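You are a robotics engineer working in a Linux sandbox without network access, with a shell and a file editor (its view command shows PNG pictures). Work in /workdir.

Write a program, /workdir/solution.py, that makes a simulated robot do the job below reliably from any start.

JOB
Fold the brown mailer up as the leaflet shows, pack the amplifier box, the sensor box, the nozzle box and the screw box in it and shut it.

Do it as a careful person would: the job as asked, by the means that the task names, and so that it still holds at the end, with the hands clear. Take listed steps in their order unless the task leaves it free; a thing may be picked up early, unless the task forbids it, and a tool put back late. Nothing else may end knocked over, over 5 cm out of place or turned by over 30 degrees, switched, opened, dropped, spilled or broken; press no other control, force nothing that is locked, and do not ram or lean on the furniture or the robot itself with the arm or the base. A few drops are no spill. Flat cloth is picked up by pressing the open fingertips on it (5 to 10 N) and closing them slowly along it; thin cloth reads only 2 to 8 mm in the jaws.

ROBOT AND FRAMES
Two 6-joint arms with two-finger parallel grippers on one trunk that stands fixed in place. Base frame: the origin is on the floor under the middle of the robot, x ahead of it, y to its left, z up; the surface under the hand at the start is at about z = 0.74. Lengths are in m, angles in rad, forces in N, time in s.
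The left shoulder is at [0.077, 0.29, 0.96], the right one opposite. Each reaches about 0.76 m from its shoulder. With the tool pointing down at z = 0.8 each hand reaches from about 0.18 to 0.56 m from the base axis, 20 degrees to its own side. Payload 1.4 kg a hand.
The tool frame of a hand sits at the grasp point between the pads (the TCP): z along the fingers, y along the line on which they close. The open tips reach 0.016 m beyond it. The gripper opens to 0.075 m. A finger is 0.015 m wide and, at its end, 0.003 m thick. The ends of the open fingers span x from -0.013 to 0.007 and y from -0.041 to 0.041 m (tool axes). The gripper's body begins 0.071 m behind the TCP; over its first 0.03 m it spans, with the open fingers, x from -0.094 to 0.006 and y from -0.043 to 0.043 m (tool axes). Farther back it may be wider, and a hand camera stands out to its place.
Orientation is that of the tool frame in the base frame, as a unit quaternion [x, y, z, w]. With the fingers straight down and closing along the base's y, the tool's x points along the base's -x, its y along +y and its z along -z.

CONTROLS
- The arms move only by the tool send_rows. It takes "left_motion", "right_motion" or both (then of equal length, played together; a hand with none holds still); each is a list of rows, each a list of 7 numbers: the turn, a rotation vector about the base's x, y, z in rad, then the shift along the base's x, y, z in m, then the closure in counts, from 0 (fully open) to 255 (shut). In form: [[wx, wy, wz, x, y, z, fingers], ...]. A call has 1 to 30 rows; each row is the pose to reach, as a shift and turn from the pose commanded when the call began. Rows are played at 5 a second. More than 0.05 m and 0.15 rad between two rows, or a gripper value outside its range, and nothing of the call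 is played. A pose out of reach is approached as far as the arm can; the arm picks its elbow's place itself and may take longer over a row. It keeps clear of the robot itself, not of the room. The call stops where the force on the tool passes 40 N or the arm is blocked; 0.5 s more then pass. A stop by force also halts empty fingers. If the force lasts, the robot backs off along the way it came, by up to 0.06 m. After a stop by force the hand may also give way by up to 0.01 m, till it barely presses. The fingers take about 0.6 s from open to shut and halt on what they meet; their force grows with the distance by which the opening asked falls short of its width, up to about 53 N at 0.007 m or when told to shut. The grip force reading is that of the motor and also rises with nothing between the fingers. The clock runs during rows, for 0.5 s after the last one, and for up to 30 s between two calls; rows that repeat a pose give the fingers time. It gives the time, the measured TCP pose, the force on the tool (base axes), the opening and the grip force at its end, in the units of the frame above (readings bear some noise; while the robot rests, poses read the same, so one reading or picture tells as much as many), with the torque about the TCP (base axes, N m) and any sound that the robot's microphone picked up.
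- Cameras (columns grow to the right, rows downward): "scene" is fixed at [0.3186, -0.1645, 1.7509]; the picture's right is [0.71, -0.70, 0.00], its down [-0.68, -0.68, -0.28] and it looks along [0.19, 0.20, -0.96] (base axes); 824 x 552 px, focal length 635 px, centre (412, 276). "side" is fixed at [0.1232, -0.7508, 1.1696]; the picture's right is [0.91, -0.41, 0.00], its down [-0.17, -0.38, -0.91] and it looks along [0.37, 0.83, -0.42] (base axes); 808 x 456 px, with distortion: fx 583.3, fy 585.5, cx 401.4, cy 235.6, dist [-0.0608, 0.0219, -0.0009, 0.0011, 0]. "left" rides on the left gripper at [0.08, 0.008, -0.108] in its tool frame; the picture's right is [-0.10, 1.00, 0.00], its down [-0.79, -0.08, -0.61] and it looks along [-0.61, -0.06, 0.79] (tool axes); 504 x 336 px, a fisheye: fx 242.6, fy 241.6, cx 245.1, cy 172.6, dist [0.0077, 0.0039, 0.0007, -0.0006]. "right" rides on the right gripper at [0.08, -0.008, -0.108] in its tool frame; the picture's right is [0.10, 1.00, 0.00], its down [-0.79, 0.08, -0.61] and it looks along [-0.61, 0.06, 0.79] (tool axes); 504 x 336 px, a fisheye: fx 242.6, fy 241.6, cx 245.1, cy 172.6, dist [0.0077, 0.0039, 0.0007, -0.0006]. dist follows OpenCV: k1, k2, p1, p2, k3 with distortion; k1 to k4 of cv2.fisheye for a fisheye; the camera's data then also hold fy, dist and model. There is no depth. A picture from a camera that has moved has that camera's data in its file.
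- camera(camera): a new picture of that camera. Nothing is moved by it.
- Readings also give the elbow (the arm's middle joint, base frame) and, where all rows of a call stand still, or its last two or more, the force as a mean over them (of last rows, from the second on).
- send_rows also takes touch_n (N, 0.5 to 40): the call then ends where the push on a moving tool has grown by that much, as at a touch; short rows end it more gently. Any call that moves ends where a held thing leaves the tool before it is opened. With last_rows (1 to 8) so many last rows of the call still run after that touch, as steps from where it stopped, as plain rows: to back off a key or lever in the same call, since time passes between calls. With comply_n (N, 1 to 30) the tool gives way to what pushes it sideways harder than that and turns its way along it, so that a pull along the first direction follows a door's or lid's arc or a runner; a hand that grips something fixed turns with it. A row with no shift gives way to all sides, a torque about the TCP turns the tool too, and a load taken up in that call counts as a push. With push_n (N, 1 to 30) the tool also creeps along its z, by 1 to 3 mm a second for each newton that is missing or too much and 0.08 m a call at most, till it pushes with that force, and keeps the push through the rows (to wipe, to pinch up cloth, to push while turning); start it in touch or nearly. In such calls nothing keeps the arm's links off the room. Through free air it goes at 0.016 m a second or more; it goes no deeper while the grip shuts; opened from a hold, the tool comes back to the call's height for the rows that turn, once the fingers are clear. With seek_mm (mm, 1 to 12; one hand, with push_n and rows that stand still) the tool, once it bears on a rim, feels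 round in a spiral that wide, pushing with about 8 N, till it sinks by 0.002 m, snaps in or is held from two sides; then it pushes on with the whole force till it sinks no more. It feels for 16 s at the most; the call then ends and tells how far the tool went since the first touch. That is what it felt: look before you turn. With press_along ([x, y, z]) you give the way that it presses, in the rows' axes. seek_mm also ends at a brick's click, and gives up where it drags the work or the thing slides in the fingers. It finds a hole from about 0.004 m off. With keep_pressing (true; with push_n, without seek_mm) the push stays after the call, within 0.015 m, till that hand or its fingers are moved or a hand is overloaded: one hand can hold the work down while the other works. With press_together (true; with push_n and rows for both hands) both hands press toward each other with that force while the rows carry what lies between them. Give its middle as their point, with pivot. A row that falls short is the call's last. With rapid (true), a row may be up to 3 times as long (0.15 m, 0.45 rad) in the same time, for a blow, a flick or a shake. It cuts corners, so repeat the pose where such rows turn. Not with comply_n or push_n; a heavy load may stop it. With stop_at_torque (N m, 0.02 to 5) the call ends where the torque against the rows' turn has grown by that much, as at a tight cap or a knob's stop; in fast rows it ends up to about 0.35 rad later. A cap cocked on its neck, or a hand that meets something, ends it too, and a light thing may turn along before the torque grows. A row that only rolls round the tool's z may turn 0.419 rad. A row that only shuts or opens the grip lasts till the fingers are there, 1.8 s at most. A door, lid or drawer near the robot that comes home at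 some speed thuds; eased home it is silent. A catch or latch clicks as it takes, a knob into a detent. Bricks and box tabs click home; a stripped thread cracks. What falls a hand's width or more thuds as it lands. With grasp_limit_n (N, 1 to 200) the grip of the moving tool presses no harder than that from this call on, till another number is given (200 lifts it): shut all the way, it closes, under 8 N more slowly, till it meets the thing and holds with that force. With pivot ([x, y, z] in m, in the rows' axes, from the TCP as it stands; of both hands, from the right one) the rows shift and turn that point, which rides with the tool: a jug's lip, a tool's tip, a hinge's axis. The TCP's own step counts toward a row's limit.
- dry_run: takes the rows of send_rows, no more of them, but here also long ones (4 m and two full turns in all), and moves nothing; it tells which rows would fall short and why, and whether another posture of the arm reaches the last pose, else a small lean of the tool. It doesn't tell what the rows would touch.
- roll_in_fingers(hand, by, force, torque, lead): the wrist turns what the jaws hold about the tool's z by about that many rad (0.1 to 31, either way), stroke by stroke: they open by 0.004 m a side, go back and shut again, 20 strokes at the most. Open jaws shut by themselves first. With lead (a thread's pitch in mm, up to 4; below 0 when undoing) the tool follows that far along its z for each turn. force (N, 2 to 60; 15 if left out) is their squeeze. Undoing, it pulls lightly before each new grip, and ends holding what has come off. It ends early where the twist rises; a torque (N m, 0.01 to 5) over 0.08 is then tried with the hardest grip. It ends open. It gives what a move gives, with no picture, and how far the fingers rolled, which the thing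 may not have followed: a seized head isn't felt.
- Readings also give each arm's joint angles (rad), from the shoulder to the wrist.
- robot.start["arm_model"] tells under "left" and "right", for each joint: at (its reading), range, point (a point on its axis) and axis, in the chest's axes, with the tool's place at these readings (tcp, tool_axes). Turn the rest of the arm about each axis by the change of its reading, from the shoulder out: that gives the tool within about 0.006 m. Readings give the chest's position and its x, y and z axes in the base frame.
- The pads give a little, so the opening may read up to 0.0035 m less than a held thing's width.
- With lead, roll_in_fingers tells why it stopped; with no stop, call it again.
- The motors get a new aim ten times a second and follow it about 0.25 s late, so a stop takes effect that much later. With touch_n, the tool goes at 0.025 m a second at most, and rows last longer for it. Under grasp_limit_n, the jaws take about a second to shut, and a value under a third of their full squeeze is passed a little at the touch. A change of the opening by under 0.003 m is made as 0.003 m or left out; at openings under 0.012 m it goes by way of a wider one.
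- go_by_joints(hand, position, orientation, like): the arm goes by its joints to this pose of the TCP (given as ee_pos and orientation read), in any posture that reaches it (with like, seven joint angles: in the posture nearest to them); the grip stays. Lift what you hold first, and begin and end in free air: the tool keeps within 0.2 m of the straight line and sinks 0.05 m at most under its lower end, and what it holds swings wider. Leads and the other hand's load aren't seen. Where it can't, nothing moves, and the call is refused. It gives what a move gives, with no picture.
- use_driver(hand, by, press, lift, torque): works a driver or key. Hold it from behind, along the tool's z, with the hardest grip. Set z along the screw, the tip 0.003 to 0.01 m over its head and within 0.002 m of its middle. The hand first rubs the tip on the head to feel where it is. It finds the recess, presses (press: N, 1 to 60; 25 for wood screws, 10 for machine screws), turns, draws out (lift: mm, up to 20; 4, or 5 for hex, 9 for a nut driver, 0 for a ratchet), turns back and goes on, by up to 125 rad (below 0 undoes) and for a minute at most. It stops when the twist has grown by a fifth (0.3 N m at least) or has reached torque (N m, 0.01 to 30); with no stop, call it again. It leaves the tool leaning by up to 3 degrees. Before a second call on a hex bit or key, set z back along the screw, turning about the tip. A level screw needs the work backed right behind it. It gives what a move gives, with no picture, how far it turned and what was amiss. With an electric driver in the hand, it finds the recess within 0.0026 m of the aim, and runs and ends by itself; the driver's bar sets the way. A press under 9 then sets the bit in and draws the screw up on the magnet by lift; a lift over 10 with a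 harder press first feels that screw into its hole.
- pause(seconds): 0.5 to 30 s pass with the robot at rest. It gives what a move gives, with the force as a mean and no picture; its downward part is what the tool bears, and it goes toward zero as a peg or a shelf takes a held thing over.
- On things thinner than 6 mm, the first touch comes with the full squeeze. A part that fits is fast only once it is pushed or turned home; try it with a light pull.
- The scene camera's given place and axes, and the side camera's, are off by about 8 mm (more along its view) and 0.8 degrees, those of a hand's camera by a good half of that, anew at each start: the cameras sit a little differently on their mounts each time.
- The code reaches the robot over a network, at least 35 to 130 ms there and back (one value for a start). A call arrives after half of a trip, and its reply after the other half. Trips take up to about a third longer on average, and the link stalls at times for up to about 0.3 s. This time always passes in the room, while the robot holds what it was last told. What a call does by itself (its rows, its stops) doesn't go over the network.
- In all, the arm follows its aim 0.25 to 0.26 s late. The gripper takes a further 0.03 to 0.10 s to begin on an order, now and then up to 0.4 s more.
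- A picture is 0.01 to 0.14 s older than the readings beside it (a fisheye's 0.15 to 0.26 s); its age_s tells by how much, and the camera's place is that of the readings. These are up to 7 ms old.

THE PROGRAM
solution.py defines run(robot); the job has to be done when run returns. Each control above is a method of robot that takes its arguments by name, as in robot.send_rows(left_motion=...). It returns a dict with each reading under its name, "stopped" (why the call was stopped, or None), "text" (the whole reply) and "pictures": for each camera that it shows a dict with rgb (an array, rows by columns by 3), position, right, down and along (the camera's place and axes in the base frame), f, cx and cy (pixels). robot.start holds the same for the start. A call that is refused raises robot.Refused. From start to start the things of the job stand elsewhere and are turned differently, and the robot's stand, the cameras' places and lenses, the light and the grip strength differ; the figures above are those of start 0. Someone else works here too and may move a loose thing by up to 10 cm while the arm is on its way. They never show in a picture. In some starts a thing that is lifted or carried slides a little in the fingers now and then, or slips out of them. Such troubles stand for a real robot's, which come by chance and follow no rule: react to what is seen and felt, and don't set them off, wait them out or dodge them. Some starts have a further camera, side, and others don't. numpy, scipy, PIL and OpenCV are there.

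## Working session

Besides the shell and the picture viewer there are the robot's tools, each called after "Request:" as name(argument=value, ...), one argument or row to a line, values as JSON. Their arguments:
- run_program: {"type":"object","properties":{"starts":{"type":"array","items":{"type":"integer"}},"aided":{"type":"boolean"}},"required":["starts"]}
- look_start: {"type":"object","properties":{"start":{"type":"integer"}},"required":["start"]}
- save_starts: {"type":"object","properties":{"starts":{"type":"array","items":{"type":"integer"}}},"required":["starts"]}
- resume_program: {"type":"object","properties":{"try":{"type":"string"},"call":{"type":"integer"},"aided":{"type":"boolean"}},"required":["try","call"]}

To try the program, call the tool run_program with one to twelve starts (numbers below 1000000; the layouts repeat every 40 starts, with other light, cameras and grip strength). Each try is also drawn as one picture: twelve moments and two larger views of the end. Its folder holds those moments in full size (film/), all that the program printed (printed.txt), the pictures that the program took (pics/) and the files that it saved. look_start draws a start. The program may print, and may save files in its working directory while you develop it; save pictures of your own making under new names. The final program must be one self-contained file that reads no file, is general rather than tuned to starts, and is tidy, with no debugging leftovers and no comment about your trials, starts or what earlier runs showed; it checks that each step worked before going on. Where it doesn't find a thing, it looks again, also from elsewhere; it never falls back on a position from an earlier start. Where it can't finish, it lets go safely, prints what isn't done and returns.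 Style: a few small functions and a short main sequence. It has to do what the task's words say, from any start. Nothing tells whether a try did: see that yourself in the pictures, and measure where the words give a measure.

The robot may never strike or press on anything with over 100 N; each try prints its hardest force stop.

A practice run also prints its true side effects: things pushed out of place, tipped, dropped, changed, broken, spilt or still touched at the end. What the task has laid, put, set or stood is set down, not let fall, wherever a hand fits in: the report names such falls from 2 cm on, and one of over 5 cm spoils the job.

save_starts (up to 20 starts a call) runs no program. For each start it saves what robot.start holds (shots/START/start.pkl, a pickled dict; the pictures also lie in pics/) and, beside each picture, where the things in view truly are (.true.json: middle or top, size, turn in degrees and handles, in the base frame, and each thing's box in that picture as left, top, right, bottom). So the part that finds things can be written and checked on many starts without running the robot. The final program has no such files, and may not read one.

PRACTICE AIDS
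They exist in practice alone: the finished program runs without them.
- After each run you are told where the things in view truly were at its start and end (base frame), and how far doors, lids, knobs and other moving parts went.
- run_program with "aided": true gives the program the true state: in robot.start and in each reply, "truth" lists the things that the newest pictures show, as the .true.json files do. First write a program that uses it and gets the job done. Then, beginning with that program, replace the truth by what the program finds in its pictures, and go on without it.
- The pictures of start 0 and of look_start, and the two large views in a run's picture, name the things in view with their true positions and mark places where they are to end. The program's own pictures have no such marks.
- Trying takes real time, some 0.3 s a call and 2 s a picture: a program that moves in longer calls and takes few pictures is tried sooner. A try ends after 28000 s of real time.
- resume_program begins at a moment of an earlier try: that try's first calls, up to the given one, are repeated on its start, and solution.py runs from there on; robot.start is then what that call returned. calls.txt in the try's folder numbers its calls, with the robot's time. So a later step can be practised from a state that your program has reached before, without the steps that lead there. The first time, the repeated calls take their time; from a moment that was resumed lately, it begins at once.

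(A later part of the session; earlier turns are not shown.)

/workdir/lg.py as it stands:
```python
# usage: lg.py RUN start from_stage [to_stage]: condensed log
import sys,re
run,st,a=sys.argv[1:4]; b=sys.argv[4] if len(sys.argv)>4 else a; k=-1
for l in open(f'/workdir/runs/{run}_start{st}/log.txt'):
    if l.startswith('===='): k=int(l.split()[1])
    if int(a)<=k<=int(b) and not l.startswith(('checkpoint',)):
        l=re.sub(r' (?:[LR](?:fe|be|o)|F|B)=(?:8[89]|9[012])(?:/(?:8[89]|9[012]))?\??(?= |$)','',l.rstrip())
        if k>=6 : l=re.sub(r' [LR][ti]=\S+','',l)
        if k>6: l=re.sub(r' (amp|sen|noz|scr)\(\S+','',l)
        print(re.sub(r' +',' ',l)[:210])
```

```bash
cd /workdir; cat src/g_fold.py; cat src/k_main.py
```

```text
# ---------------------------------------------------------------- folding

DOWN = np.array([0, 0, -1.0])


def at(frame, x, y, z, yaw=0, lean=0, toward=0, pad=0.0):
    """A hand's pose in a frame, in mm and degrees. With pad, the place is that of the point so
    far along the closing line, as a rule one fingertip."""
    return frame @ pose(attitude(yaw, lean, toward), MM * np.array([x, y, z])) @ pose(p=[0, -pad * MM, 0])


def along(frame, *force):
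    return frame[:3, :3] @ np.array(force, float)


def turned(frame, degrees):
    return frame @ pose(turn([0, 0, np.radians(degrees)]))


def above(T, height):
    return shifted(T, [0, 0, height * MM])


def at_least(T, height):
    """A pose, raised if it is less than this high over the table."""
    return shifted(T, [0, 0, max(0.0, TABLE + height - T[2, 3])])


def landing(T):
    """The last centimetre of a way down, in steps short enough for a soft touch."""
    return [above(T, height) for height in (14, 11, 8, 5, 2.5, 0)]


def edge_lift(R, side, shapes, panel, spot, hinge, squeeze, opening=OPEN):
    """The path on which an open hand's outer pad bears on a flat panel's edge and carries it up.
    shapes are the mailers that it passes through."""
    def hand(shape, out=0.0):
        return pose(R, shape.point(panel, *spot) + out * MM * shape.outward(panel) - R[:, 1] * side * opening / 2)

    first, inward = shapes[0], -shapes[0].outward(panel)
    path = [(above(hand(first, 7), 50), opening), *landing(hand(first, 7)), 3 * DOWN,
            (hand(first), 0.6 * squeeze * inward + 3 * DOWN), (hand(first, -2), squeeze * inward + 2 * DOWN)]
    path += [(hand(shape, -2), squeeze * unit((hinge - shape.point(panel, *spot)) * [1, 1, 0.6]))
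             for shape in shapes[1:]]
    return path + [SLACK, hand(shapes[3], 25)]


def follow(hands, paths, speed=0.07):
    """Go to the paths' beginnings briskly and follow them with care."""
    hands.travel({arm: path[:1] for arm, path in paths.items()})
    hands.move({arm: path[1:] for arm, path in paths.items()}, speed=speed)


def tip_in(mailer, arm):
    """Where the fingertips are in the mailer's frame, in mm."""
    return apply(inverse(mailer.place), arm.true_pose()[:3, 3]) / MM


def check_pinch(arm):
    check(0.001 < arm.width < 0.006, "the card is not between the fingers")


def press_path(T, push):
    return [(above(T, 70), SHUT), *landing(T), push]


def drag(hands, points, places, force=7):
    """Press each hand's shut fingers on a point of the mailer and take it through these places."""
    paths = {}
    for arm, point in points.items():
        R = attitude(-90 * arm.side, 20, -90 * arm.side)
        track = [pose(R, apply(place, np.r_[point, CARD + MM])) for place in places]
        down = np.array([0, 0, -force])
        paths[arm] = press_path(track[0], down)
        paths[arm] += [(B, down + 0.55 * force * unit(B[:3, 3] - A[:3, 3])) for A, B in zip(track, track[1:])]
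        paths[arm] += [track[-1], down, SLACK, above(track[-1], 70)]
    follow(hands, paths, 0.08)


SPOTS = MM * np.array([(u, side * v) for u, v in ((-83, 115), (83, 115), (0, 135), (0, 180), (175, 105), (240, 50))
                       for side in (1, -1)])


def stroke(hands, start, goal, near):
    """Drag the flat blank from one place toward another. The fingers hold best on small panels
    far from the middle."""
    places = [between(start, goal, t) for t in np.linspace(0, 1, 7)]
    tracks = np.array([apply(place, np.c_[SPOTS, np.zeros(len(SPOTS))]) for place in places])
    beyond = np.maximum(0, near - tracks[..., 0].min(0)) + np.maximum(0, tracks[..., 0].max(0) - 0.56)
    drag(hands, {arm: SPOTS[np.argmax((arm.side * tracks[..., 1]).min(0) - 10 * beyond)] for arm in hands.both}, places)


def touch(shape, panel, spot, R, force=0, drag=0):
    """A waypoint on which shut fingers push a panel on, sliding toward its crease if there is drag."""
    return pose(R, shape.point(panel, *spot)), force * (shape.normal(panel) - drag * shape.outward(panel))


def back_off(T, by):
    return T @ pose(p=[0, 0, -by * MM])


# ---------------------------------------------------------------- back and front wall, lid to one side

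# The wall's angle, the hand's lean, its push and the share of that which goes into friction.
BACK_ARC = [(50, 60, 7, 0), (70, 60, 7, 0), (90, 58, 7.5, 0), (110, 54, 8, 0.2), (130, 46, 8, 0.45), (138, 30, 15, 0.45)]
FRONT_HALF = [(15, 60, 5, 0), (25, 60, 8, 0), (37, 60, 9, 0), (55, 60, 9, 0), (80, 59, 8.5, 0)]
FRONT_ARC = [(50, 60, 3, 0), (70, 60, 7, 0), (90, 58, 8, 0), (110, 54, 8.5, 0.2), (130, 46, 8.5, 0.45), (139, 44, 13, 0.45)]
FLATTEN = [(140, 27, 13, 0.45), (147, 22, 22, 0.45)]
EASE = [(138, 27, 6, 0.45), (125, 35, 2, 0.45), (105, 45, 0, 0), (80, 55, 0, 0), (55, 58, 0, 0)]


def lid_and_front_hand(hands, mailer):
    return (hands.left, hands.right) if mailer.place[1, 0] > 0 else (hands.right, hands.left)


def facing(mailer, yaw, lean, toward):
    """A hand's attitude, counted from the mailer's axis that points away from the robot."""
    return turned(mailer.place, -90 * np.sign(mailer.place[1, 0]))[:3, :3] @ attitude(yaw, lean, toward)


def inward(mailer, arm, lean):
    return facing(mailer, 0, lean, -90 * arm.side)


def wall_arc(mailer, arm, wall, spot, rows):
    return [touch(mailer.bent({wall: angle}), wall, spot, inward(mailer, arm, lean), force, drag)
            for angle, lean, force, drag in rows]


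def flatten_wall(hands, mailer, arm, wall, spot):
    """Press a wall down and keep it there till its crease has set."""
    hands.move({arm: wall_arc(mailer, arm, wall, spot, FLATTEN)}, speed=0.04)
    hands.pause(20)
    dbg(hands, 'flat')
    hands.move({arm: wall_arc(mailer, arm, wall, spot, EASE)}, speed=0.07)
    hands.move({arm: [back_off(arm.goal, 60), shifted(back_off(arm.goal, 60), [0, 0.12 * arm.side, 0])]}, speed=0.15)


def swing_lid(hands, mailer, arm):
    """Raise the tuck flap's edge off the table, take the flap and swing the lid and back wall up by it."""
    shapes = [mailer.bent({"back": min(0.3 * a, 5), "lid": a - min(0.3 * a, 5), "flap": min(0.3 * a, 7)})
              for a in (0, 3, 7, 12, 18, 24, 30, 36, 40)]
    path = edge_lift(inward(mailer, arm, 7), arm.side, shapes, "flap", (270, 0), mailer.point("back", 54, 0, 1.5), 10.5)
    follow(hands, {arm: path[:10]})
    hands.move({arm: path[10:]}, speed=0.1)
    dbg(hands, 'lifted')
    R = inward(mailer, arm, 60)
    ready, under = (pose(R, mailer.point("floor", u, 0, 6) - arm.side * R[:, 1] * 0.0275) for u in (290, 242))
    hands.move({arm: [(above(ready, 45), 0.055), above(ready, 15)]})
    hands.move({arm: [ready, under]}, speed=0.04)

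    def swung(back, lid, force=1):
        shape = mailer.bent({"back": back, "lid": lid})
        return (pose(inward(mailer, arm, max(18, 90 - back - lid)), shape.point("flap", 237, 0, 1.5)),
                force * (3 * shape.normal("flap") + 2 * shape.outward("flap")))

    hands.move({arm: [(swung(8, 12)[0], 0.015), SHUT, swung(10, 14, 0), swung(25, 15), swung(45, 15), swung(75, 12)]}, speed=0.1)
    dbg(hands, 'swung')
    check_pinch(arm)
    hands.move({arm: [swung(45, 12, 0), 0.05, back_off(swung(45, 12)[0], 70)]})


def bend_lid_back(hands, mailer, arm):
    """While the back wall is held down, push the lid up and back, so that it will stand clear of the opening."""
    R = inward(mailer, arm, 58)
    path = [touch(mailer.bent({"back": 138, "lid": angle}), "lid", (207, 0), R, force)
            for angle, force in ((10, 0), (-15, 0), (-40, -2.5))]
    hands.move({arm: [SLACK, back_off(arm.goal, 90), *path]})
    hands.pause(10)
    dbg(hands, 'lid back')
    hands.move({arm: [(back_off(arm.goal, 170), SLACK)]})


def fold_back(hands, mailer):
    arm, holder = lid_and_front_hand(hands, mailer)
    lying, mailer = mailer.angles["back"] < 18, Mailer(mailer.place)
    hold = pose(inward(mailer, holder, 58), mailer.point("floor", -10, 0, 4))
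    follow(hands, {holder: press_path(hold, along(mailer.place, 5, 0, -15))})
    if lying:
        swing_lid(hands, mailer, arm)
    way_under = [wall_arc(mailer, arm, "back", (u, 0), [(angle, lean, 0, 0)])[0][0]
                 for u, angle, lean in ((304, 25, 50), (224, 10, 60), (109, 28, 60))]
    follow(hands, {arm: [(way_under[0], SHUT), *way_under[1:]]}, 0.15)
    hands.move({arm: wall_arc(mailer, arm, "back", (104, 0), BACK_ARC)})
    dbg(hands, '138')
    bend_lid_back(hands, mailer, holder)
    flatten_wall(hands, mailer, arm, "back", (104, 0))


def front_arc(mailer, arm, radius, rows):
    return wall_arc(mailer, arm, "front", (-54 - radius, 30 * arm.side), rows)


def prop_front(hands, mailer, lifter, arm):
    """Lift the mailer by its tuck flap and lower it with its front wall on a finger. It slides
    toward the lid as it comes down; returns how it then lies."""
    slope = 90 - mailer.angles["back"] - mailer.angles["lid"]
    grip = pose(turn(mailer.place[:3, 1] * np.radians(slope)) @ facing(mailer, 0, 10, 0), mailer.point("flap", 240, 0, 1.5))
    hands.travel({lifter: [(above(back_off(grip, 50), 20), OPEN)]})
    hands.move({lifter: [grip, SHUT, grip, above(grip, 75)]})
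    dbg(hands, 'lifted')
    try:
        check_pinch(lifter)
        hands.move({arm: front_arc(mailer, arm, 85, [(7, 60, 0, 0)]) + front_arc(mailer, arm, 32, [(16, 60, 0, 0)])}, speed=0.06)
    finally:
        hands.move({lifter: [above(grip, 4), 0.03, OPEN, back_off(grip, 60)]})
    dbg(hands, 'propped')
    return Mailer(shifted(mailer.place, along(mailer.place, 0.017, 0, 0)))


def fold_front(hands, mailer):
    """The floor is held close to the wall till that is half up, then farther off to leave it room."""
    holder, arm = lid_and_front_hand(hands, mailer)
    hands.travel({arm: [(front_arc(mailer, arm, 110, [(25, 60, 0, 0)])[0][0], SHUT)]})
    if mailer.angles["front"] < 25:
        mailer = prop_front(hands, Mailer(mailer.place, {name: mailer.angles[name] for name in ("back", "lid")}), holder, arm)
    else:
        hands.move({arm: front_arc(mailer, arm, 85, [(12, 60, 0, 0)]) + front_arc(mailer, arm, 46, [(15, 60, 0, 0)])}, speed=0.06)
    near, far = (pose(facing(mailer, 0, 25, 0), mailer.point("floor", u, 10 * holder.side, 4)) for u in (-20, 9))
    hands.travel({holder: [(above(far, 230), SHUT), above(far, 80), above(near, 30)]})
    hands.move({holder: [above(near, 24), above(near, 20), above(near, 17), *landing(near), 17 * DOWN]}, speed=0.07)
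    dbg(hands, 'held')
    hands.move({arm: front_arc(mailer, arm, 46, FRONT_HALF)}, speed=0.07)
    dbg(hands, 'half')
    check(tip_in(mailer, arm)[2] > 25, "the finger has slid down the front wall")
    hands.move({arm: front_arc(mailer, arm, 46, [(55, 60, 3, 0), (32, 60, 0, 0)])}, speed=0.07)
    hands.move({holder: [SLACK, above(near, 12), *landing(far), along(mailer.place, -3, 0, -17)]}, speed=0.07)
    hands.move({arm: front_arc(mailer, arm, 46, FRONT_ARC)}, speed=0.07)
    dbg(hands, '139')
    check(tip_in(mailer, arm)[2] > 10, "the finger has slid down the front wall")
    hands.move({holder: [SLACK, above(holder.goal, 230)]})
    flatten_wall(hands, mailer, arm, "front", (-105, 30 * arm.side))


def carry(hands, mailer, place, arm):
    """Lift the mailer by its tuck flap and set it down at this place."""
    def grip(share):
        shape = Mailer(between(mailer.place, place, share), mailer.angles)
        return shape.frame("flap") @ pose(turn([0, np.radians(87), 0]) @ attitude(-90 * arm.side, 67, -90 * arm.side),
                                          MM * np.array([243, 40 * arm.side, 1.5]))

    hands.travel({arm: [(above(back_off(grip(0), 30), 50), OPEN)]})
    hands.move({arm: [grip(0), SHUT, grip(0)]})
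    check_pinch(arm)
    try:
        hands.move({arm: [above(grip(share), 55) for share in (0, 0.33, 0.66, 1)]}, carrying=True)
    finally:
        down = shifted(arm.goal, [0, 0, grip(1)[2, 3] + 0.003 - arm.goal[2, 3]])
        hands.move({arm: [down, 0.03, OPEN, above(back_off(down, 60), 40)]})


# ---------------------------------------------------------------- the job

def pair(name, degrees):
    return {(name, side): degrees for side in (1, -1)}


def ears(side, front=90, back=90):
    return {("front ear", side): front, ("back ear", side): back}


def side_wall(side, outer=90, top=90, inner=90):
    return {("outer", side): outer, ("top", side): top, ("inner", side): inner}


FLAT = {}
BACK_UP = {"back": 95, "lid": -23} | pair("back ear", -44)
WALLS_UP = BACK_UP | {"front": 97} | pair("front ear", -44)
EARS_IN = {"front": 90, "back": 90, "lid": -22} | ears(1) | ears(-1)
OPEN_BOX = EARS_IN | side_wall(1) | side_wall(-1)
WINGS_IN = OPEN_BOX | pair("wing", 90)


def work(hands, eye, mailer, step, arguments, shapes, from_side=False, tolerance=28):
    """Do a step till the mailer is seen in the first of these shapes. The others are those
    that it may have if the step fails; the last is the one that it had before."""
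    folded = [name for name, angle in shapes[0].items() if angle - shapes[-1].get(name, 0) > 60]
    for _ in range(4):
        done = attempt(hands, step, mailer, *arguments)
        mailer = eye.mailer(mailer.place, *shapes, from_side=from_side)
        if done and all(mailer.angles[name] > shapes[0][name] - tolerance for name in folded):
            return mailer
    raise Failed("it does not stay folded")


def make_room(hands, eye, mailer):
    """Set aside the boxes that lie where the mailer is folded."""
    zones, moved = busy_zones(mailer.place, *eye.places), set()
    for _ in range(12):
        boxes = eye.boxes(SLOTS)
        check(len(boxes) == len(SLOTS), "not all boxes were found")
        names = [name for name in in_the_way(hands, zones, boxes) if name not in moved or room(zones, boxes[name][:2, 3]) < 0]
        if not names:
            return eye.mailer(mailer.place, FLAT)
        name, box = names[0], boxes[names[0]]
        for_other_hand = eye.places[1][0, 3] + 0.03, -0.08 * np.sign(box[1, 3])
        if set_aside(hands, eye, name, box, parking_places(eye, zones, name, boxes) + [for_other_hand]):
            moved.add(name)
    raise Failed("the boxes are still in the way")


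def lay_sideways(hands, eye, mailer):
    """Drag the blank to its first work place, turning it by 50 degrees at a time."""
    place = eye.places[0]
    for _ in range(12):
        if np.less(gap(mailer.place, place), [0.018, 0.08]).all():
            return mailer
        goal = between(mailer.place, place, min(1, np.radians(50) / (gap(mailer.place, place)[1] + 1e-9)))
        attempt(hands, stroke, mailer.place, goal, eye.table[0][0] + 0.02)
        mailer = eye.mailer(between(mailer.place, goal, 0.66), FLAT)
    raise Failed("the blank does not follow the fingers")


def lay_upright(hands, eye, mailer, shape):
    """Carry the mailer to its second work place, unless it lies there."""
    place = eye.places[1]
    for _ in range(4):
        if np.less(gap(mailer.place, place), [0.03, 0.2]).all():
            return mailer
        done = attempt(hands, carry, mailer, place, lid_and_front_hand(hands, mailer)[0])
        mailer = eye.mailer(place if done else mailer.place, shape)
    raise Failed("the mailer could not be carried")


def raise_back(hands, eye, mailer):
    return work(hands, eye, mailer, fold_back, [], [BACK_UP, {"back": 35, "lid": 10}, FLAT])


def raise_front(hands, eye, mailer):
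    return work(hands, eye, mailer, fold_front, [], [WALLS_UP, BACK_UP | {"front": 40}, BACK_UP])


def turn_ears_in(hands, eye, mailer):
    before = WALLS_UP | {"front": 82, "back": 82}
    mailer = lay_upright(hands, eye, mailer, WALLS_UP)
    for arm in hands.both:
        shapes = [before | ears(arm.side, *angles) for angles in product((90, -44), repeat=2)]
        mailer, before = work(hands, eye, mailer, fold_ears, [arm], shapes), shapes[0]
    return mailer


def roll_sides(hands, eye, mailer):
    before = EARS_IN
    for arm in (hands.right, hands.left):
        mailer = lay_upright(hands, eye, mailer, before)
        shapes = [before | side_wall(arm.side, *angles) for angles in ((90, 90, 90), (45, 45, 20), (12, 4, 12))]
        mailer, before = work(hands, eye, mailer, roll_side, [arm, hands.clicks], shapes), shapes[0]
    return mailer


def pack_box(hands, eye, mailer, name):
    put = False
    for _ in range(5):
        box = eye.boxes([name]).get(name)
        check(put or box is not None, f"the {name} box was not found")
        if box is None or within(rectangle(mailer.place, -54, 54, 90), box[:2, 3]) > 0:
            return mailer
        put = stow(hands, eye, mailer, name, box)
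        mailer = eye.mailer(mailer.place, OPEN_BOX, OPEN_BOX | {"lid": 5})
        if eye.packed(mailer, name):
            return mailer
    raise Failed(f"the {name} box could not be put in")


def pack(hands, eye, mailer):
    mailer = lay_upright(hands, eye, mailer, OPEN_BOX)
    for name in SLOTS:
        mailer = pack_box(hands, eye, mailer, name)
    return mailer


def turn_wings_in(hands, eye, mailer):
    before = OPEN_BOX
    for arm in (hands.right, hands.left):
        shapes = [before | {("wing", arm.side): angle} for angle in (90, 0)]
        mailer, before = work(hands, eye, mailer, fold_wing, [arm], shapes), shapes[0]
    return mailer


def shut(hands, eye, mailer):
    shapes = [WINGS_IN | {"lid": lid, "flap": flap} for lid, flap in ((90, 90), (77, 99), (48, 58), (15, 58), (-20, 58), (-22, 0))]
    mailer = work(hands, eye, mailer, shut_lid, [hands.left], shapes, from_side=True, tolerance=22)
    return work(hands, eye, mailer, press_lid, [hands.left], shapes, from_side=True, tolerance=5)


STEPS = {"making room": make_room, "turning the blank": lay_sideways, "the back wall": raise_back,
         "the front wall": raise_front, "the ears": turn_ears_in, "the side walls": roll_sides,
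         "packing the boxes": pack, "the lid's wings": turn_wings_in, "shutting the lid": shut}


def run(robot):
    hands, undone = Hands(robot), dict(STEPS)
    try:
        view, blank = calibrate(hands)
        eye, mailer = Eye(hands, view, blank), Mailer(blank)
        for name, step in STEPS.items():
            mailer = step(hands, eye, mailer)
            del undone[name]
        print("The mailer is folded, packed and shut.")
    except Failed as trouble:
        with suppress(Failed):
            draw_back(hands)
            park(hands)
        print(f"Gave up: {trouble}. Not done: {', '.join(undone)}.")
```

```bash
cd /workdir; cat src/a_math.py src/b_arm.py
```

```text
"""Fold a roll-end mailer with two arms, pack four small boxes in it and shut it.

Poses are 4x4 matrices. A hand's pose is that of the point between its fingertips.
The mailer's frame lies under the middle of its floor: u toward the lid, v to the left, z up.
"""
import re
from contextlib import suppress
from functools import lru_cache, reduce
from itertools import islice, product

import cv2
import numpy as np
from scipy.ndimage import map_coordinates
from scipy.optimize import least_squares
from scipy.spatial.transform import Rotation

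TABLE = 0.74
CARD = 0.003
TIP = 0.016
MM = 0.001
OPEN, SHUT = 0.075, 0.0
SIDES = {"left": 1, "right": -1}


class Failed(Exception):
    """A step could not be done."""


class Stopped(Failed):
    """A move ended before its goal."""


class OutOfReach(Stopped):
    """The arm could not follow its path."""


def check(condition, trouble):
    if not condition:
        raise Failed(trouble)


# ---------------------------------------------------------------- geometry

def unit(v):
    return np.asarray(v, float) / np.linalg.norm(v)


def turn(w):
    return cv2.Rodrigues(np.asarray(w, float))[0]


def turn_of(R):
    return Rotation.from_matrix(R).as_rotvec()


def pose(R=np.eye(3), p=(0, 0, 0)):
    T = np.eye(4)
    T[:3, :3], T[:3, 3] = R, p
    return T


def inverse(T):
    return pose(T[:3, :3].T, -T[:3, :3].T @ T[:3, 3])


def apply(T, points):
    return np.asarray(points, float) @ T[:3, :3].T + T[:3, 3]


def shifted(T, by):
    return pose(T[:3, :3], T[:3, 3] + by)


def flat(x, y, yaw):
    """The pose of a thing that lies on the table."""
    return pose(turn([0, 0, yaw]), [x, y, TABLE])


def yaw_of(T):
    return np.arctan2(T[1, 0], T[0, 0])


def wrap(angle, period=2 * np.pi):
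    return (angle + period / 2) % period - period / 2


def about(point, axis, angle):
    R = turn(unit(axis) * angle)
    return pose(R, point - R @ np.asarray(point, float))


def between(A, B, t):
    R = turn(t * turn_of(B[:3, :3] @ A[:3, :3].T)) @ A[:3, :3]
    return pose(R, A[:3, 3] + t * (B[:3, 3] - A[:3, 3]))


def gap(A, B):
    """Distance and angle between two poses."""
    return np.linalg.norm(B[:3, 3] - A[:3, 3]), np.linalg.norm(turn_of(B[:3, :3] @ A[:3, :3].T))


def square(R):
    u, _, v = np.linalg.svd(np.asarray(R, float))
    return u @ v


def attitude(yaw=0, lean=0, toward=0):
    """Fingers down with the camera on the robot's side, turned by yaw, then leant so that
    they point toward the given bearing. All in degrees."""
    yaw, lean, toward = np.radians([yaw, lean, toward])
    down = np.diag([-1.0, 1, -1])
    return turn(lean * np.array([np.sin(toward), -np.cos(toward), 0])) @ turn([0, 0, yaw]) @ down


# ---------------------------------------------------------------- arms

JOINTS = [0, 1, 3, 4, 5, 6]
ELBOW, LEAST_BEND = 2, 0.38
STIFFNESS = np.array([78.0, 75, 65, 11, 11, 10])
SLACK = np.zeros(3)
OUT_OF_REACH = "out of reach"
TO_TIP = pose(p=[0, 0, TIP])
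FINGERTIPS, PALM = np.zeros(3), MM * np.array([6, 0, -87])
CUBE = np.array(list(product((-1, 1), repeat=3)))
HAND = [MM * np.array([(x, side * y, z) for x, y, z in corners for side in (1, -1)]) for corners in (
    [(-10, 45, 4), (10, 45, 4), (-105, 55, -65), (15, 55, -65), (-105, 55, -130), (15, 55, -130)],
    [(0, 28, -105), (108, 28, -105), (0, 28, -165), (108, 28, -165)],
    [(x, 60, z) for x in (-125, 35) for z in (-120, -225)])]


class Arm:
    """One arm: its kinematics, what is known of its errors, and what it was last told."""

    def __init__(self, name, start):
        model, chest = start["arm_model"][name], np.array(start["chest position"])
        self.name, self.side = name, SIDES[name]
        self.home = np.array(model["at"])[JOINTS]
        self.limits = np.array(model["range"])[JOINTS]
        self.limits[ELBOW, 0] = LEAST_BEND
        self.points = np.array(model["point"])[JOINTS] + chest
        self.axes = np.array([unit(model["axis"][j]) for j in JOINTS])
        self.tool = pose(square(np.transpose(model["tool_axes"])), model["tcp"] + chest) @ TO_TIP
        self.offset, self.base = np.zeros(6), np.eye(4)
        self.friction = np.radians([0.2, 0.78, 0.45, 0.4, 0.45, 0.35])
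        self.mount = self.lens = None
        self.lost, self.lapsed, self.bearing = True, False, FINGERTIPS
        self.read(start)
        self.opening = self.width
        self.rebase()

    def read(self, reply):
        n = self.name
        self.reading = pose(Rotation.from_quat(reply[n + "_orientation"]).as_matrix(),
                            reply[n + "_ee_pos"]) @ TO_TIP
        self.joints = self.invert(self.reading, np.array(reply[n + "_joint angles"])[JOINTS], -np.inf, np.inf)[0]
        self.width, self.grip = reply[n + "_gripper_width"], reply[n + "_finger_force"]
        self.force = np.array(reply.get(n + "_mean force", reply[n + "_force"]))

    def rebase(self):
        """Take the place where the arm is for the one it was told to go to."""
        self.aim, self.lead, self.push = self.reading, np.zeros(6), SLACK
        self.goal_joints = self.joints + self.offset
        self.goal = self.true_pose()

    def state(self):
        return self.goal, self.opening, self.push

    def chain(self, q):
        """The tips' pose, and each joint's axis and a point on it."""
        R, t, axes, points = np.eye(3), np.zeros(3), [], []
        for axis, point, angle in zip(self.axes, self.points, q - self.home):
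            axes.append(R @ axis)
            points.append(R @ point + t)
            r = turn(axis * angle)
            t, R = t + R @ (point - r @ point), R @ r
        return pose(R, t) @ self.tool, np.array(axes), np.array(points)

    def forward(self, q):
        return self.base @ self.chain(q)[0]

    def true_pose(self):
        return self.forward(self.joints + self.offset)

    def solids(self):
        """Convex bodies that hold the arm as it stands."""
        tips, _, points = self.chain(self.joints + self.offset)
        joints = points[1:5, None] + 0.045 * CUBE
        links = [np.r_[a, b] for a, b in zip(joints, joints[1:])]
        return [apply(self.base, solid) for solid in links + [apply(tips, part) for part in HAND]]

    def solve(self, T, *seeds):
        """Joint angles for a true pose, and by how much they miss it."""
        low, high = (self.limits + self.offset[:, None] + [0.02, -0.02]).T
        best = None, np.inf
        for q in seeds or (self.goal_joints, self.home):
            if best[1] > MM:
                found = self.invert(inverse(self.base) @ T, q, low, high)
                best = found if found[1] < 0.8 * best[1] else best
        return best

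    def invert(self, T, q, low, high):
        for _ in range(40):
            now, axes, points = self.chain(q)
            error = np.r_[T[:3, 3] - now[:3, 3], 0.1 * turn_of(T[:3, :3] @ now[:3, :3].T)]
            if np.linalg.norm(error) < 5e-5:
                break
            J = np.r_[np.cross(axes, now[:3, 3] - points).T, 0.1 * axes.T]
            for _ in range(2):
                step = J.T @ np.linalg.solve(J @ J.T + 2e-5 * np.eye(6), error)
                J = J * ~(((q <= low) & (step < 0)) | ((q >= high) & (step > 0)))
            new = np.clip(q + step * min(1, 0.4 / (np.abs(step).max() + 1e-9)), low, high)
            if np.abs(new - q).max() < 1e-4:
                break
            q = new
        return q, np.linalg.norm(error)

    def order(self, q, push=SLACK):
        """The pose to command so that the soft joints come to q and the tips push as asked."""
        self.lead = np.clip(self.lead + 3 * (q - self.goal_joints), -self.friction, self.friction)
        self.goal_joints, self.push = q, push
        tips, axes, points = self.chain(q)
        told = q - self.offset + self.lead + np.cross(axes, apply(tips, self.bearing) - points) @ push / STIFFNESS
        return self.chain(np.clip(told, *(self.limits + [0.004, -0.004]).T))[0]


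def row_between(start, T, opening):
    shift = (T @ inverse(TO_TIP))[:3, 3] - (start @ inverse(TO_TIP))[:3, 3]
    counts = np.clip(255 * (1 - opening / OPEN), 0, 255)
    return [*map(float, turn_of(T[:3, :3] @ start[:3, :3].T)), *map(float, shift), float(counts)]


class Hands:
    """Moves both arms along paths of true poses."""

    def __init__(self, robot):
        self.robot = robot
        self.left, self.right = (Arm(name, robot.start) for name in SIDES)
        self.both = self.left, self.right
        self.clicks = 0

    def other(self, arm):
        return self.right if arm is self.left else self.left

    def call(self, control, **arguments):
        try:
            reply = getattr(self.robot, control)(**arguments)
        except self.robot.Refused as refusal:
            raise Failed(str(refusal)) from refusal
        for arm in self.both:
            arm.read(reply)
        self.clicks += reply["text"].count("click")
        return reply

    def pause(self, seconds=0.5):
        self.call("pause", seconds=seconds)

    def picture(self, name):
        return self.robot.camera(camera=name)["pictures"][name]

    def jump(self, arm, T):
        """Go to a pose by the joints; this also makes the commanded pose known."""
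        q, _ = arm.solve(T)
        aim = arm.order(q)
        tcp = aim @ inverse(TO_TIP)
        reply = self.call("go_by_joints", hand=arm.name, position=tcp[:3, 3].tolist(),
                          orientation=Rotation.from_matrix(tcp[:3, :3]).as_quat().tolist(),
                          like=np.insert(q - arm.offset, 2, 0).tolist())
        arm.aim, arm.goal, arm.lost = aim, T, bool(reply["stopped"])
        if arm.lost:
            arm.rebase()
            raise Stopped(reply["stopped"])

    def travel(self, paths, speed=0.2, **options):
        """Move briskly through free air, by the joints where the straight way is barred.
        An arm whose commanded pose was lost at a stop gets it anew."""
        ends = {arm: reduce(waypoint, path, arm.state()) for arm, path in paths.items()}
        try:
            self.move(paths, speed=speed, spin=0.7, **options)
        except OutOfReach:
            for arm, (T, _, _) in ends.items():
                self.jump(arm, T)
            self.move({arm: [end] for arm, end in ends.items()}, **options)
        for arm in paths:
            if arm.lost:
                self.jump(arm, arm.goal)

    def move(self, paths, speed=0.12, spin=0.55, **options):
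        """paths maps arms to lists of waypoints. A waypoint is a pose, an opening, a push, or a
        tuple of such; what it leaves out stays. The arms pass their waypoints together."""
        steps = {arm: [] for arm in paths}
        last = {arm: arm.state() for arm in paths}
        for i in range(max(map(len, paths.values()))):
            ahead, count = {}, 1
            for arm, path in paths.items():
                ahead[arm] = waypoint(last[arm], path[i]) if i < len(path) else last[arm]
                (A, a, f), (B, b, g) = last[arm], ahead[arm]
                distance, angle = gap(A, B)
                count = max(count, 5 * distance / speed, 5 * angle / spin, abs(b - a) / 0.02,
                            np.linalg.norm(g - f) / 4)
            count = int(np.ceil(count - 1e-6))
            for arm in paths:
                (A, a, f), (B, b, g) = last[arm], ahead[arm]
                steps[arm] += [(between(A, B, t), a + (b - a) * t, f + (g - f) * t)
                               for t in np.arange(1, count + 1) / count]
            last = ahead
        self.play(steps, **options)

    def play(self, steps, carrying=False, **options):
        """Send the steps as rows. An idle arm that lost its push at a stop gets it back."""
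        rows = [{arm: (arm.order(arm.solve(T)[0], push), opening) for arm, (T, opening, push) in zip(steps, step)}
                for step in zip(*steps.values())]
        for arm in steps:
            arm.goal, arm.lapsed = steps[arm][-1][0], False
        while rows:
            held = {arm: (arm.order(arm.goal_joints, arm.push), arm.opening) for arm in self.both if arm.lapsed}
            rows = [held | row for row in rows]
            rows = short_rows([{arm: (arm.aim, arm.opening) for arm in rows[0]}] + rows)
            batch = rows[:30]
            reply = self.call("send_rows", **options, **{
                arm.name + "_motion": [row_between(arm.aim, *row[arm]) for row in batch] for arm in batch[0]})
            stopped, short = reply["stopped"], reply["text"].partition(OUT_OF_REACH)[2]
            row = re.search(r"row (\d+)", stopped or short)
            done = min(int(row[1]), len(batch)) if row else len(batch)
            for arm, (aim, opening) in batch[done - 1].items():
                arm.aim, arm.opening, arm.lapsed = aim, opening, False
            for arm in self.both:
                if stopped or f"{arm.name} hand {OUT_OF_REACH}" in reply["text"]:
                    arm.aim, arm.lost, arm.lapsed = arm.reading, True, arm not in steps and arm.push.any()
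            if shortfall(short) > 0.015 or stopped and (carrying or "left the tool" not in stopped):
                for arm in steps:
                    if arm.aim is arm.reading:
                        arm.rebase()
                    else:
                        arm.goal = arm.true_pose()
                raise Stopped(stopped) if stopped else OutOfReach("a pose is out of reach")
            rows = rows[done:] or rows[-1:] * bool(stopped)


def shortfall(text):
    miss = re.search(r"short by ([\d.]+) m and ([\d.]+) rad", text)
    return float(miss[1]) + 0.1 * float(miss[2]) if miss else np.inf if text else 0


def short_rows(rows):
    """The rows after the first, with more put in where the steps are too long."""
    out = []
    for last, row in zip(rows, rows[1:]):
        parts = max(int(np.ceil(max(d / 0.042, a / 0.14, 1e-6))) for d, a in (gap(last[arm][0], row[arm][0]) for arm in row))
        out += [{arm: (between(last[arm][0], T, k / parts), opening) for arm, (T, opening) in row.items()}
                for k in range(1, parts + 1)]
    return out


def waypoint(last, item):
    state = list(last)
    for part in item if isinstance(item, tuple) else (item,):
        state[(1, 2, 0)[np.ndim(part)]] = part
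    return tuple(state)
```

```bash
cd /workdir; python3 lg.py 098 11 3 | cut -c1-260 | head -50; echo; python3 lg.py 098 12 3 | cut -c1-260 | head -50
```

```text
==== 3 raise_front t 363 real 866
[171] lifted: F=1 Lbe=-45 Rbe=-45 B=83 lid=-25 flap=-1 | ([0.44, -0.053, 0.801], 88.0, 15)
[174] propped: F=1 Lbe=-45? Rbe=-45? B=94 lid=-22 | ([0.439, -0.048, 0.747], 89.0, 6)
[177] held: F=13 Lbe=-45 Rbe=-45? B=93 lid=-22 | ([0.439, -0.047, 0.741], 89.0, 0)
 left tip [-16.7 12.2 1. ] goal [-18.6 9. 4. ] F [-0.5 -0.8 19.6] w 0.0 g 37.0 rot 0.6
 TXT 178 ['right hand out of reach, approached as far as the arm can: row 7 (row 7: the arm would meet the other arm; short by 0.006 m and 0.017 rad)']
 TXT 179 ['right hand out of reach, approached as far as the arm can: row 1 (row 1: the arm would meet the other arm; short by 0.035 m and 0.035 rad)']
TROUBLE <function fold_front at 0x7fcadbd40e00> OutOfReach('a pose is out of reach')
[180] trouble: F=76 Lbe=-45 Rbe=-45? B=93 lid=-22 | ([0.439, -0.046, 0.741], 89.0, 0)
 left tip [-17.2 12.2 0.7] goal [-19.6 9. 4. ] F [ 1.7 1. 20.8] w 0.0 g 36.6 rot 0.7
 TXT 182 ['right hand out of reach, approached as far as the arm can: row 1 (row 1: the arm would meet the other arm; short by 0.024 m and 0.017 rad)']
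[187] SEE q0.96 [441.3 -39.6] 91.4 err [2.3 0.4] 0.4 F=40/41? lid=-21/-23? Lbe=-45/-45? Rbe=-30/-45?
[192] held: F=41 Lbe=-45 Rbe=-45 lid=-23 | ([0.439, -0.04, 0.741], 91.0, 0)
 left tip [-14.7 11.3 0.4] goal [-19.7 7.6 4. ] F [ 1.7 2.8 21.8] w 0.0 g 36.7 rot 1.0
 TXT 193 ['right hand out of reach, approached as far as the arm can: row 8 (row 8: the arm would meet the other arm; short by 0.012 m and 0.035 rad)']
TROUBLE <function fold_front at 0x7fcadbd40e00> OutOfReach('a pose is out of reach')
[194] trouble: F=41 Lbe=-45 Rbe=-45 lid=-23 | ([0.439, -0.04, 0.741], 91.0, 0)
 left tip [-15.4 11.8 0.7] goal [-19.7 7.6 4. ] F [ 0.8 0.5 21.8] w 0.0 g 36.6 rot 0.9
[201] SEE q0.96 [441.3 -39.6] 91.4 err [2.3 0.4] 0.4 F=40/41? B=94/91? lid=-26/-23? Lbe=-46/-45? Rbe=-44/-45?
[206] held: F=41 Lbe=-45 Rbe=-45 lid=-23 | ([0.439, -0.04, 0.741], 91.0, 0)
 left tip [-15.7 12.4 0.5] goal [-19.7 7.6 4. ] F [ 2.8 1.9 20.5] w 0.0 g 36.7 rot 1.0
 TXT 207 ['right hand out of reach, approached as far as the arm can: row 7 (row 7: the arm would meet the other arm; short by 0.004 m and 0.017 rad)']
 TXT 208 ['right hand out of reach, approached as far as the arm can: row 1 (row 1: the arm would meet the other arm; short by 0.014 m and 0.052 rad)']
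TROUBLE <function fold_front at 0x7fcadbd40e00> OutOfReach('a pose is out of reach')
[209] trouble: F=41 Lbe=-45 Rbe=-45 lid=-23 | ([0.439, -0.04, 0.741], 91.0, 0)
 left tip [-15.6 12.1 0.6] goal [-19.7 7.6 4. ] F [ 0.2 -0.4 20.7] w 0.0 g 36.4 rot 1.0
[216] SEE q0.96 [441.3 -39.6] 91.4 err [2.3 0.4] 0.4 F=40/41? B=94/91? lid=-26/-23? Lbe=-46/-45? Rbe=-44/-45?
[221] held: F=41 Lbe=-45 Rbe=-45? lid=-23 | ([0.439, -0.04, 0.741], 91.0, 0)
 left tip [-16.6 12.7 0.6] goal [-19.7 7.6 4. ] F [ 0.4 -0.4 19.5] w 0.0 g 36.1 rot 0.9
 TXT 222 ['right hand out of reach, approached as far as the arm can: row 8 (row 8: the arm would meet the other arm; short by 0.01 m and 0.035 rad)']
[223] half: F=41 Lbe=-45 Rbe=-45? lid=-23 | ([0.439, -0.04, 0.741], 91.0, 0)
 left tip [-16.1 12.4 0.5] goal [-19.7 7.6 4. ] F [ 0.1 0.4 20.1] w 0.0 g 36.8 rot 0.9
 right tip [-48. -26.4 67.3] goal [-62.9 -32.7 46.5] F [-0.5 -3.2 -2.1] w 0.0 g 38.6 rot 7.5
 TXT 226 ['right hand out of reach, approached as far as the arm can: row 10 (row 10: the arm would meet the other arm; short by 0.006 m and 0.052 rad)']
 TXT 227 ['right hand out of reach, approached as far as the arm can: row 1 (row 1: the arm would meet the other arm; short by 0.026 m and 0.105 rad)']
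TROUBLE <function fold_front at 0x7fcadbd40e00> OutOfReach('a pose is out of reach')
[228] trouble: F=39 Lbe=-45 Rbe=-45? lid=-23 | ([0.439, -0.04, 0.741], 91.0, 0)
 left tip [ 8.3 14.6 1. ] goal [9.3 7.8 4. ] F [ 2.4 1.1 20.2] w 0.0 g 36.5 rot 1.3
[235] SEE q0.96 [440.6 -39.6] 91.1 err [1.6 0.4] 0.1 F=38/39? B=93/91? lid=-27/-23? Lbe=-46/-45? Rbe=-45/-45?
Traceback (most recent call last):
 File "solution.py", line 1984, in run
 m=steps[k](H,eye,m)
 File "solution.py", line 1788, in raise_front
 return work(hands, eye, mailer, fold_front, [], [WALLS_UP, BACK_UP | {"front": 40}, BACK_UP])
 File "solution.py", line 1741, in work
 raise Failed("it does not stay folded")
<run_path>.Failed: it does not stay folded


==== 3 raise_front t 362 real 903
[171] lifted: F=1 Rbe=-45 B=84 Lbe=-45 lid=-24 flap=-3 | ([0.442, 0.042, 0.798], -89.0, 16)
[174] propped: F=1 Rbe=-45? B=94 Lo=1 Lbe=-45? lid=-23 flap=-2 | ([0.443, 0.037, 0.746], -89.0, 4)
[177] held: F=10 Rbe=-45 B=94 Lo=1 Lbe=-45 lid=-23 flap=-2? | ([0.443, 0.035, 0.741], -89.0, 0)
 right tip [-19.8 -10.8 0.4] goal [-23.4 -9. 4. ] F [ 4.3 -3.2 19.7] w 0.0 g 44.0 rot 0.8
[179] half: Rbe=-45 B=93 Lbe=-45 lid=-23 flap=-2? | ([0.443, 0.035, 0.741], -89.0, 0)
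 left tip [-52.9 26.5 56.7] goal [-67.1 30.7 46.5] F [-2.9 -2.3 -0.5] w 0.0 g 44.1 rot 3.4
 right tip [-19.7 -10.4 0.4] goal [-23.4 -9. 4. ] F [ 1.8 -1.9 20.1] w 0.0 g 45.1 rot 0.7
[183] 139: F=70 Rbe=-45 B=93 Lbe=-45? lid=-23 flap=-2? | ([0.443, 0.033, 0.741], -89.0, 0)
 left tip [-54.8 21.5 -2.3] goal [-25.9 31. 32.8] F [-8.1 -9.8 12. ] w 0.0 g 45.0 rot 8.1
 right tip [ 3.6 -14.9 0.9] goal [ 3.6 -8.8 4. ] F [ 1.8 0.3 19.6] w 0.0 g 43.8 rot 1.2
TROUBLE <function fold_front at 0x7fa7392cce00> Failed('the finger has slid down the front wall')
[184] trouble: F=70 Rbe=-45 B=93 Lbe=-45? lid=-23 flap=-2? | ([0.443, 0.033, 0.741], -89.0, 0)
 left tip [-54.8 21.5 -2.3] goal [-25.9 31. 32.8] F [-8.1 -9.8 12. ] w 0.0 g 45.0 rot 8.1
 right tip [ 3.6 -14.9 0.9] goal [ 3.6 -8.8 4. ] F [ 1.8 0.3 19.6] w 0.0 g 43.8 rot 1.2
[190] SEE q0.97 [442.2 32.2] -89.7 err [-0.8 -0.8] -0.7 F=52/53? B=94/92? lid=-26/-23? Lbe=-44/-45? Rbe=-44/-45?
[195] held: F=53 Rbe=-45 Lbe=-45 lid=-23 flap=-2? | ([0.443, 0.033, 0.741], -89.0, 0)
 right tip [-17. -14.2 0.7] goal [-19.4 -10.6 4. ] F [ 0.9 0.5 19.1] w 0.0 g 44.0 rot 1.0
[197] half: F=53 Rbe=-45 Lbe=-45 lid=-23 flap=-2? | ([0.443, 0.033, 0.741], -89.0, 0)
 left tip [-37.6 21.1 64.9] goal [-62.4 29.9 46.5] F [-1.4 11.1 -3.8] w 0.0 g 44.5 rot 5.8
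 right tip [-16.9 -14.2 0.6] goal [-19.4 -10.6 4. ] F [-0.4 -0.1 20.8] w 0.0 g 44.7 rot 1.0
[201] 139: F=40 Rbe=-45 Lbe=-45? lid=-23 flap=-2? | ([0.443, 0.033, 0.741], -89.0, 0)
 left tip [-31.7 14.5 -0.3] goal [-19.2 29.4 32.8] F [-4.8 -9.5 9.9] w 0.0 g 44.2 rot 5.2
 right tip [ 8.6 -16.8 0.9] goal [ 9.6 -11. 4. ] F [-0.3 1.1 20.3] w 0.0 g 44.5 rot 1.2
TROUBLE <function fold_front at 0x7fa7392cce00> Failed('the finger has slid down the front wall')
[202] trouble: F=40 Rbe=-45 Lbe=-45? lid=-23 flap=-2? | ([0.443, 0.033, 0.741], -89.0, 0)
 left tip [-31.7 14.5 -0.3] goal [-19.2 29.4 32.8] F [-4.8 -9.5 9.9] w 0.0 g 44.2 rot 5.2
 right tip [ 8.6 -16.8 0.9] goal [ 9.6 -11. 4. ] F [-0.3 1.1 20.3] w 0.0 g 44.5 rot 1.2
[208] SEE q0.98 [442.2 32.7] -89.7 err [-0.8 -0.3] -0.7 F=39/40? lid=-24/-23? Lbe=-44/-45? Rbe=-44/-45?
[213] held: F=40 Rbe=-45 Lbe=-45? lid=-23 flap=-2? | ([0.443, 0.033, 0.741], -89.0, 0)
 right tip [-16.5 -14.7 0.6] goal [-19.9 -10.6 4. ] F [ 1.5 0.5 20.1] w 0.0 g 44.5 rot 1.0
[215] half: F=53 Rbe=-45 Lbe=-45? lid=-23 flap=-2? | ([0.443, 0.033, 0.741], -89.0, 0)
 left tip [-38.4 20.5 64.3] goal [-62.9 29.9 46.5] F [-2.4 8.1 -2.9] w 0.0 g 44.6 rot 5.6
 right tip [-16.1 -14.8 0.4] goal [-19.9 -10.6 4. ] F [ 2.3 -2.5 20.8] w 0.0 g 44.0 rot 1.1
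[219] 139: F=40 Rbe=-45 Lbe=-45? lid=-23 flap=-2? | ([0.443, 0.034, 0.741], -89.0, 0)
 left tip [-29.4 16.1 -0.1] goal [-18.7 29.4 32.8] F [-3.4 0.3 6.6] w 0.0 g 44.4 rot 5.1
 right tip [ 9. -16.7 0.8] goal [ 10.1 -11. 4. ] F [ 1.1 -0.1 18.3] w 0.0 g 44.6 rot 0.9
TROUBLE <function fold_front at 0x7fa7392cce00> Failed('the finger has slid down the front wall')
[220] trouble: F=40 Rbe=-45 Lbe=-45? lid=-23 flap=-2? | ([0.443, 0.034, 0.741], -89.0, 0)
 left tip [-29.4 16.1 -0.1] goal [-18.7 29.4 32.8] F [-3.4 0.3 6.6] w 0.0 g 44.4 rot 5.1
 right tip [ 9. -16.7 0.8] goal [ 10.1 -11. 4. ] F [ 1.1 -0.1 18.3] w 0.0 g 44.6 rot 0.9
[226] SEE q0.98 [442.9 33.4] -89.7 err [-0.1 -0.6] -0.7 F=40/40? lid=-24/-23? Lbe=-44/-45? Rbe=-44/-45?
[231] held: F=40 Rbe=-45 Lbe=-45 lid=-23 flap=-2? | ([0.443, 0.034, 0.741], -89.0, 0)
 right tip [-15.5 -12.9 0.4] goal [-19.6 -9.9 4. ] F [ 3.6 -3.4 20.5] w 0.0 g 44.7 rot 0.9
[233] half: F=53 Rbe=-45 Lbe=-45 lid=-23 flap=-2? | ([0.443, 0.034, 0.741], -89.0, 0)
 left tip [-37.5 21. 63.3] goal [-62.6 30.6 46.5] F [-2.6 6.4 -2.2] w 0.0 g 44.4 rot 5.9
 right tip [-16.2 -13.2 0.5] goal [-19.6 -9.9 4. ] F [ 1.3 -0.7 19.4] w 0.0 g 44.5 rot 0.7
[237] 139: F=40 Rbe=-45 Lbe=-45? lid=-23 flap=-2? | ([0.443, 0.034, 0.741], -90.0, 0)
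 left tip [-31.1 16.8 -0.2] goal [-19.9 29.7 32.8] F [-4.9 -5.2 7.2] w 0.0 g 45.5 rot 4.7
 right tip [ 8.1 -15.8 0.6] goal [ 9.6 -10.1 4. ] F [ 3.2 -0.9 20.1] w 0.0 g 44.3 rot 1.0
```

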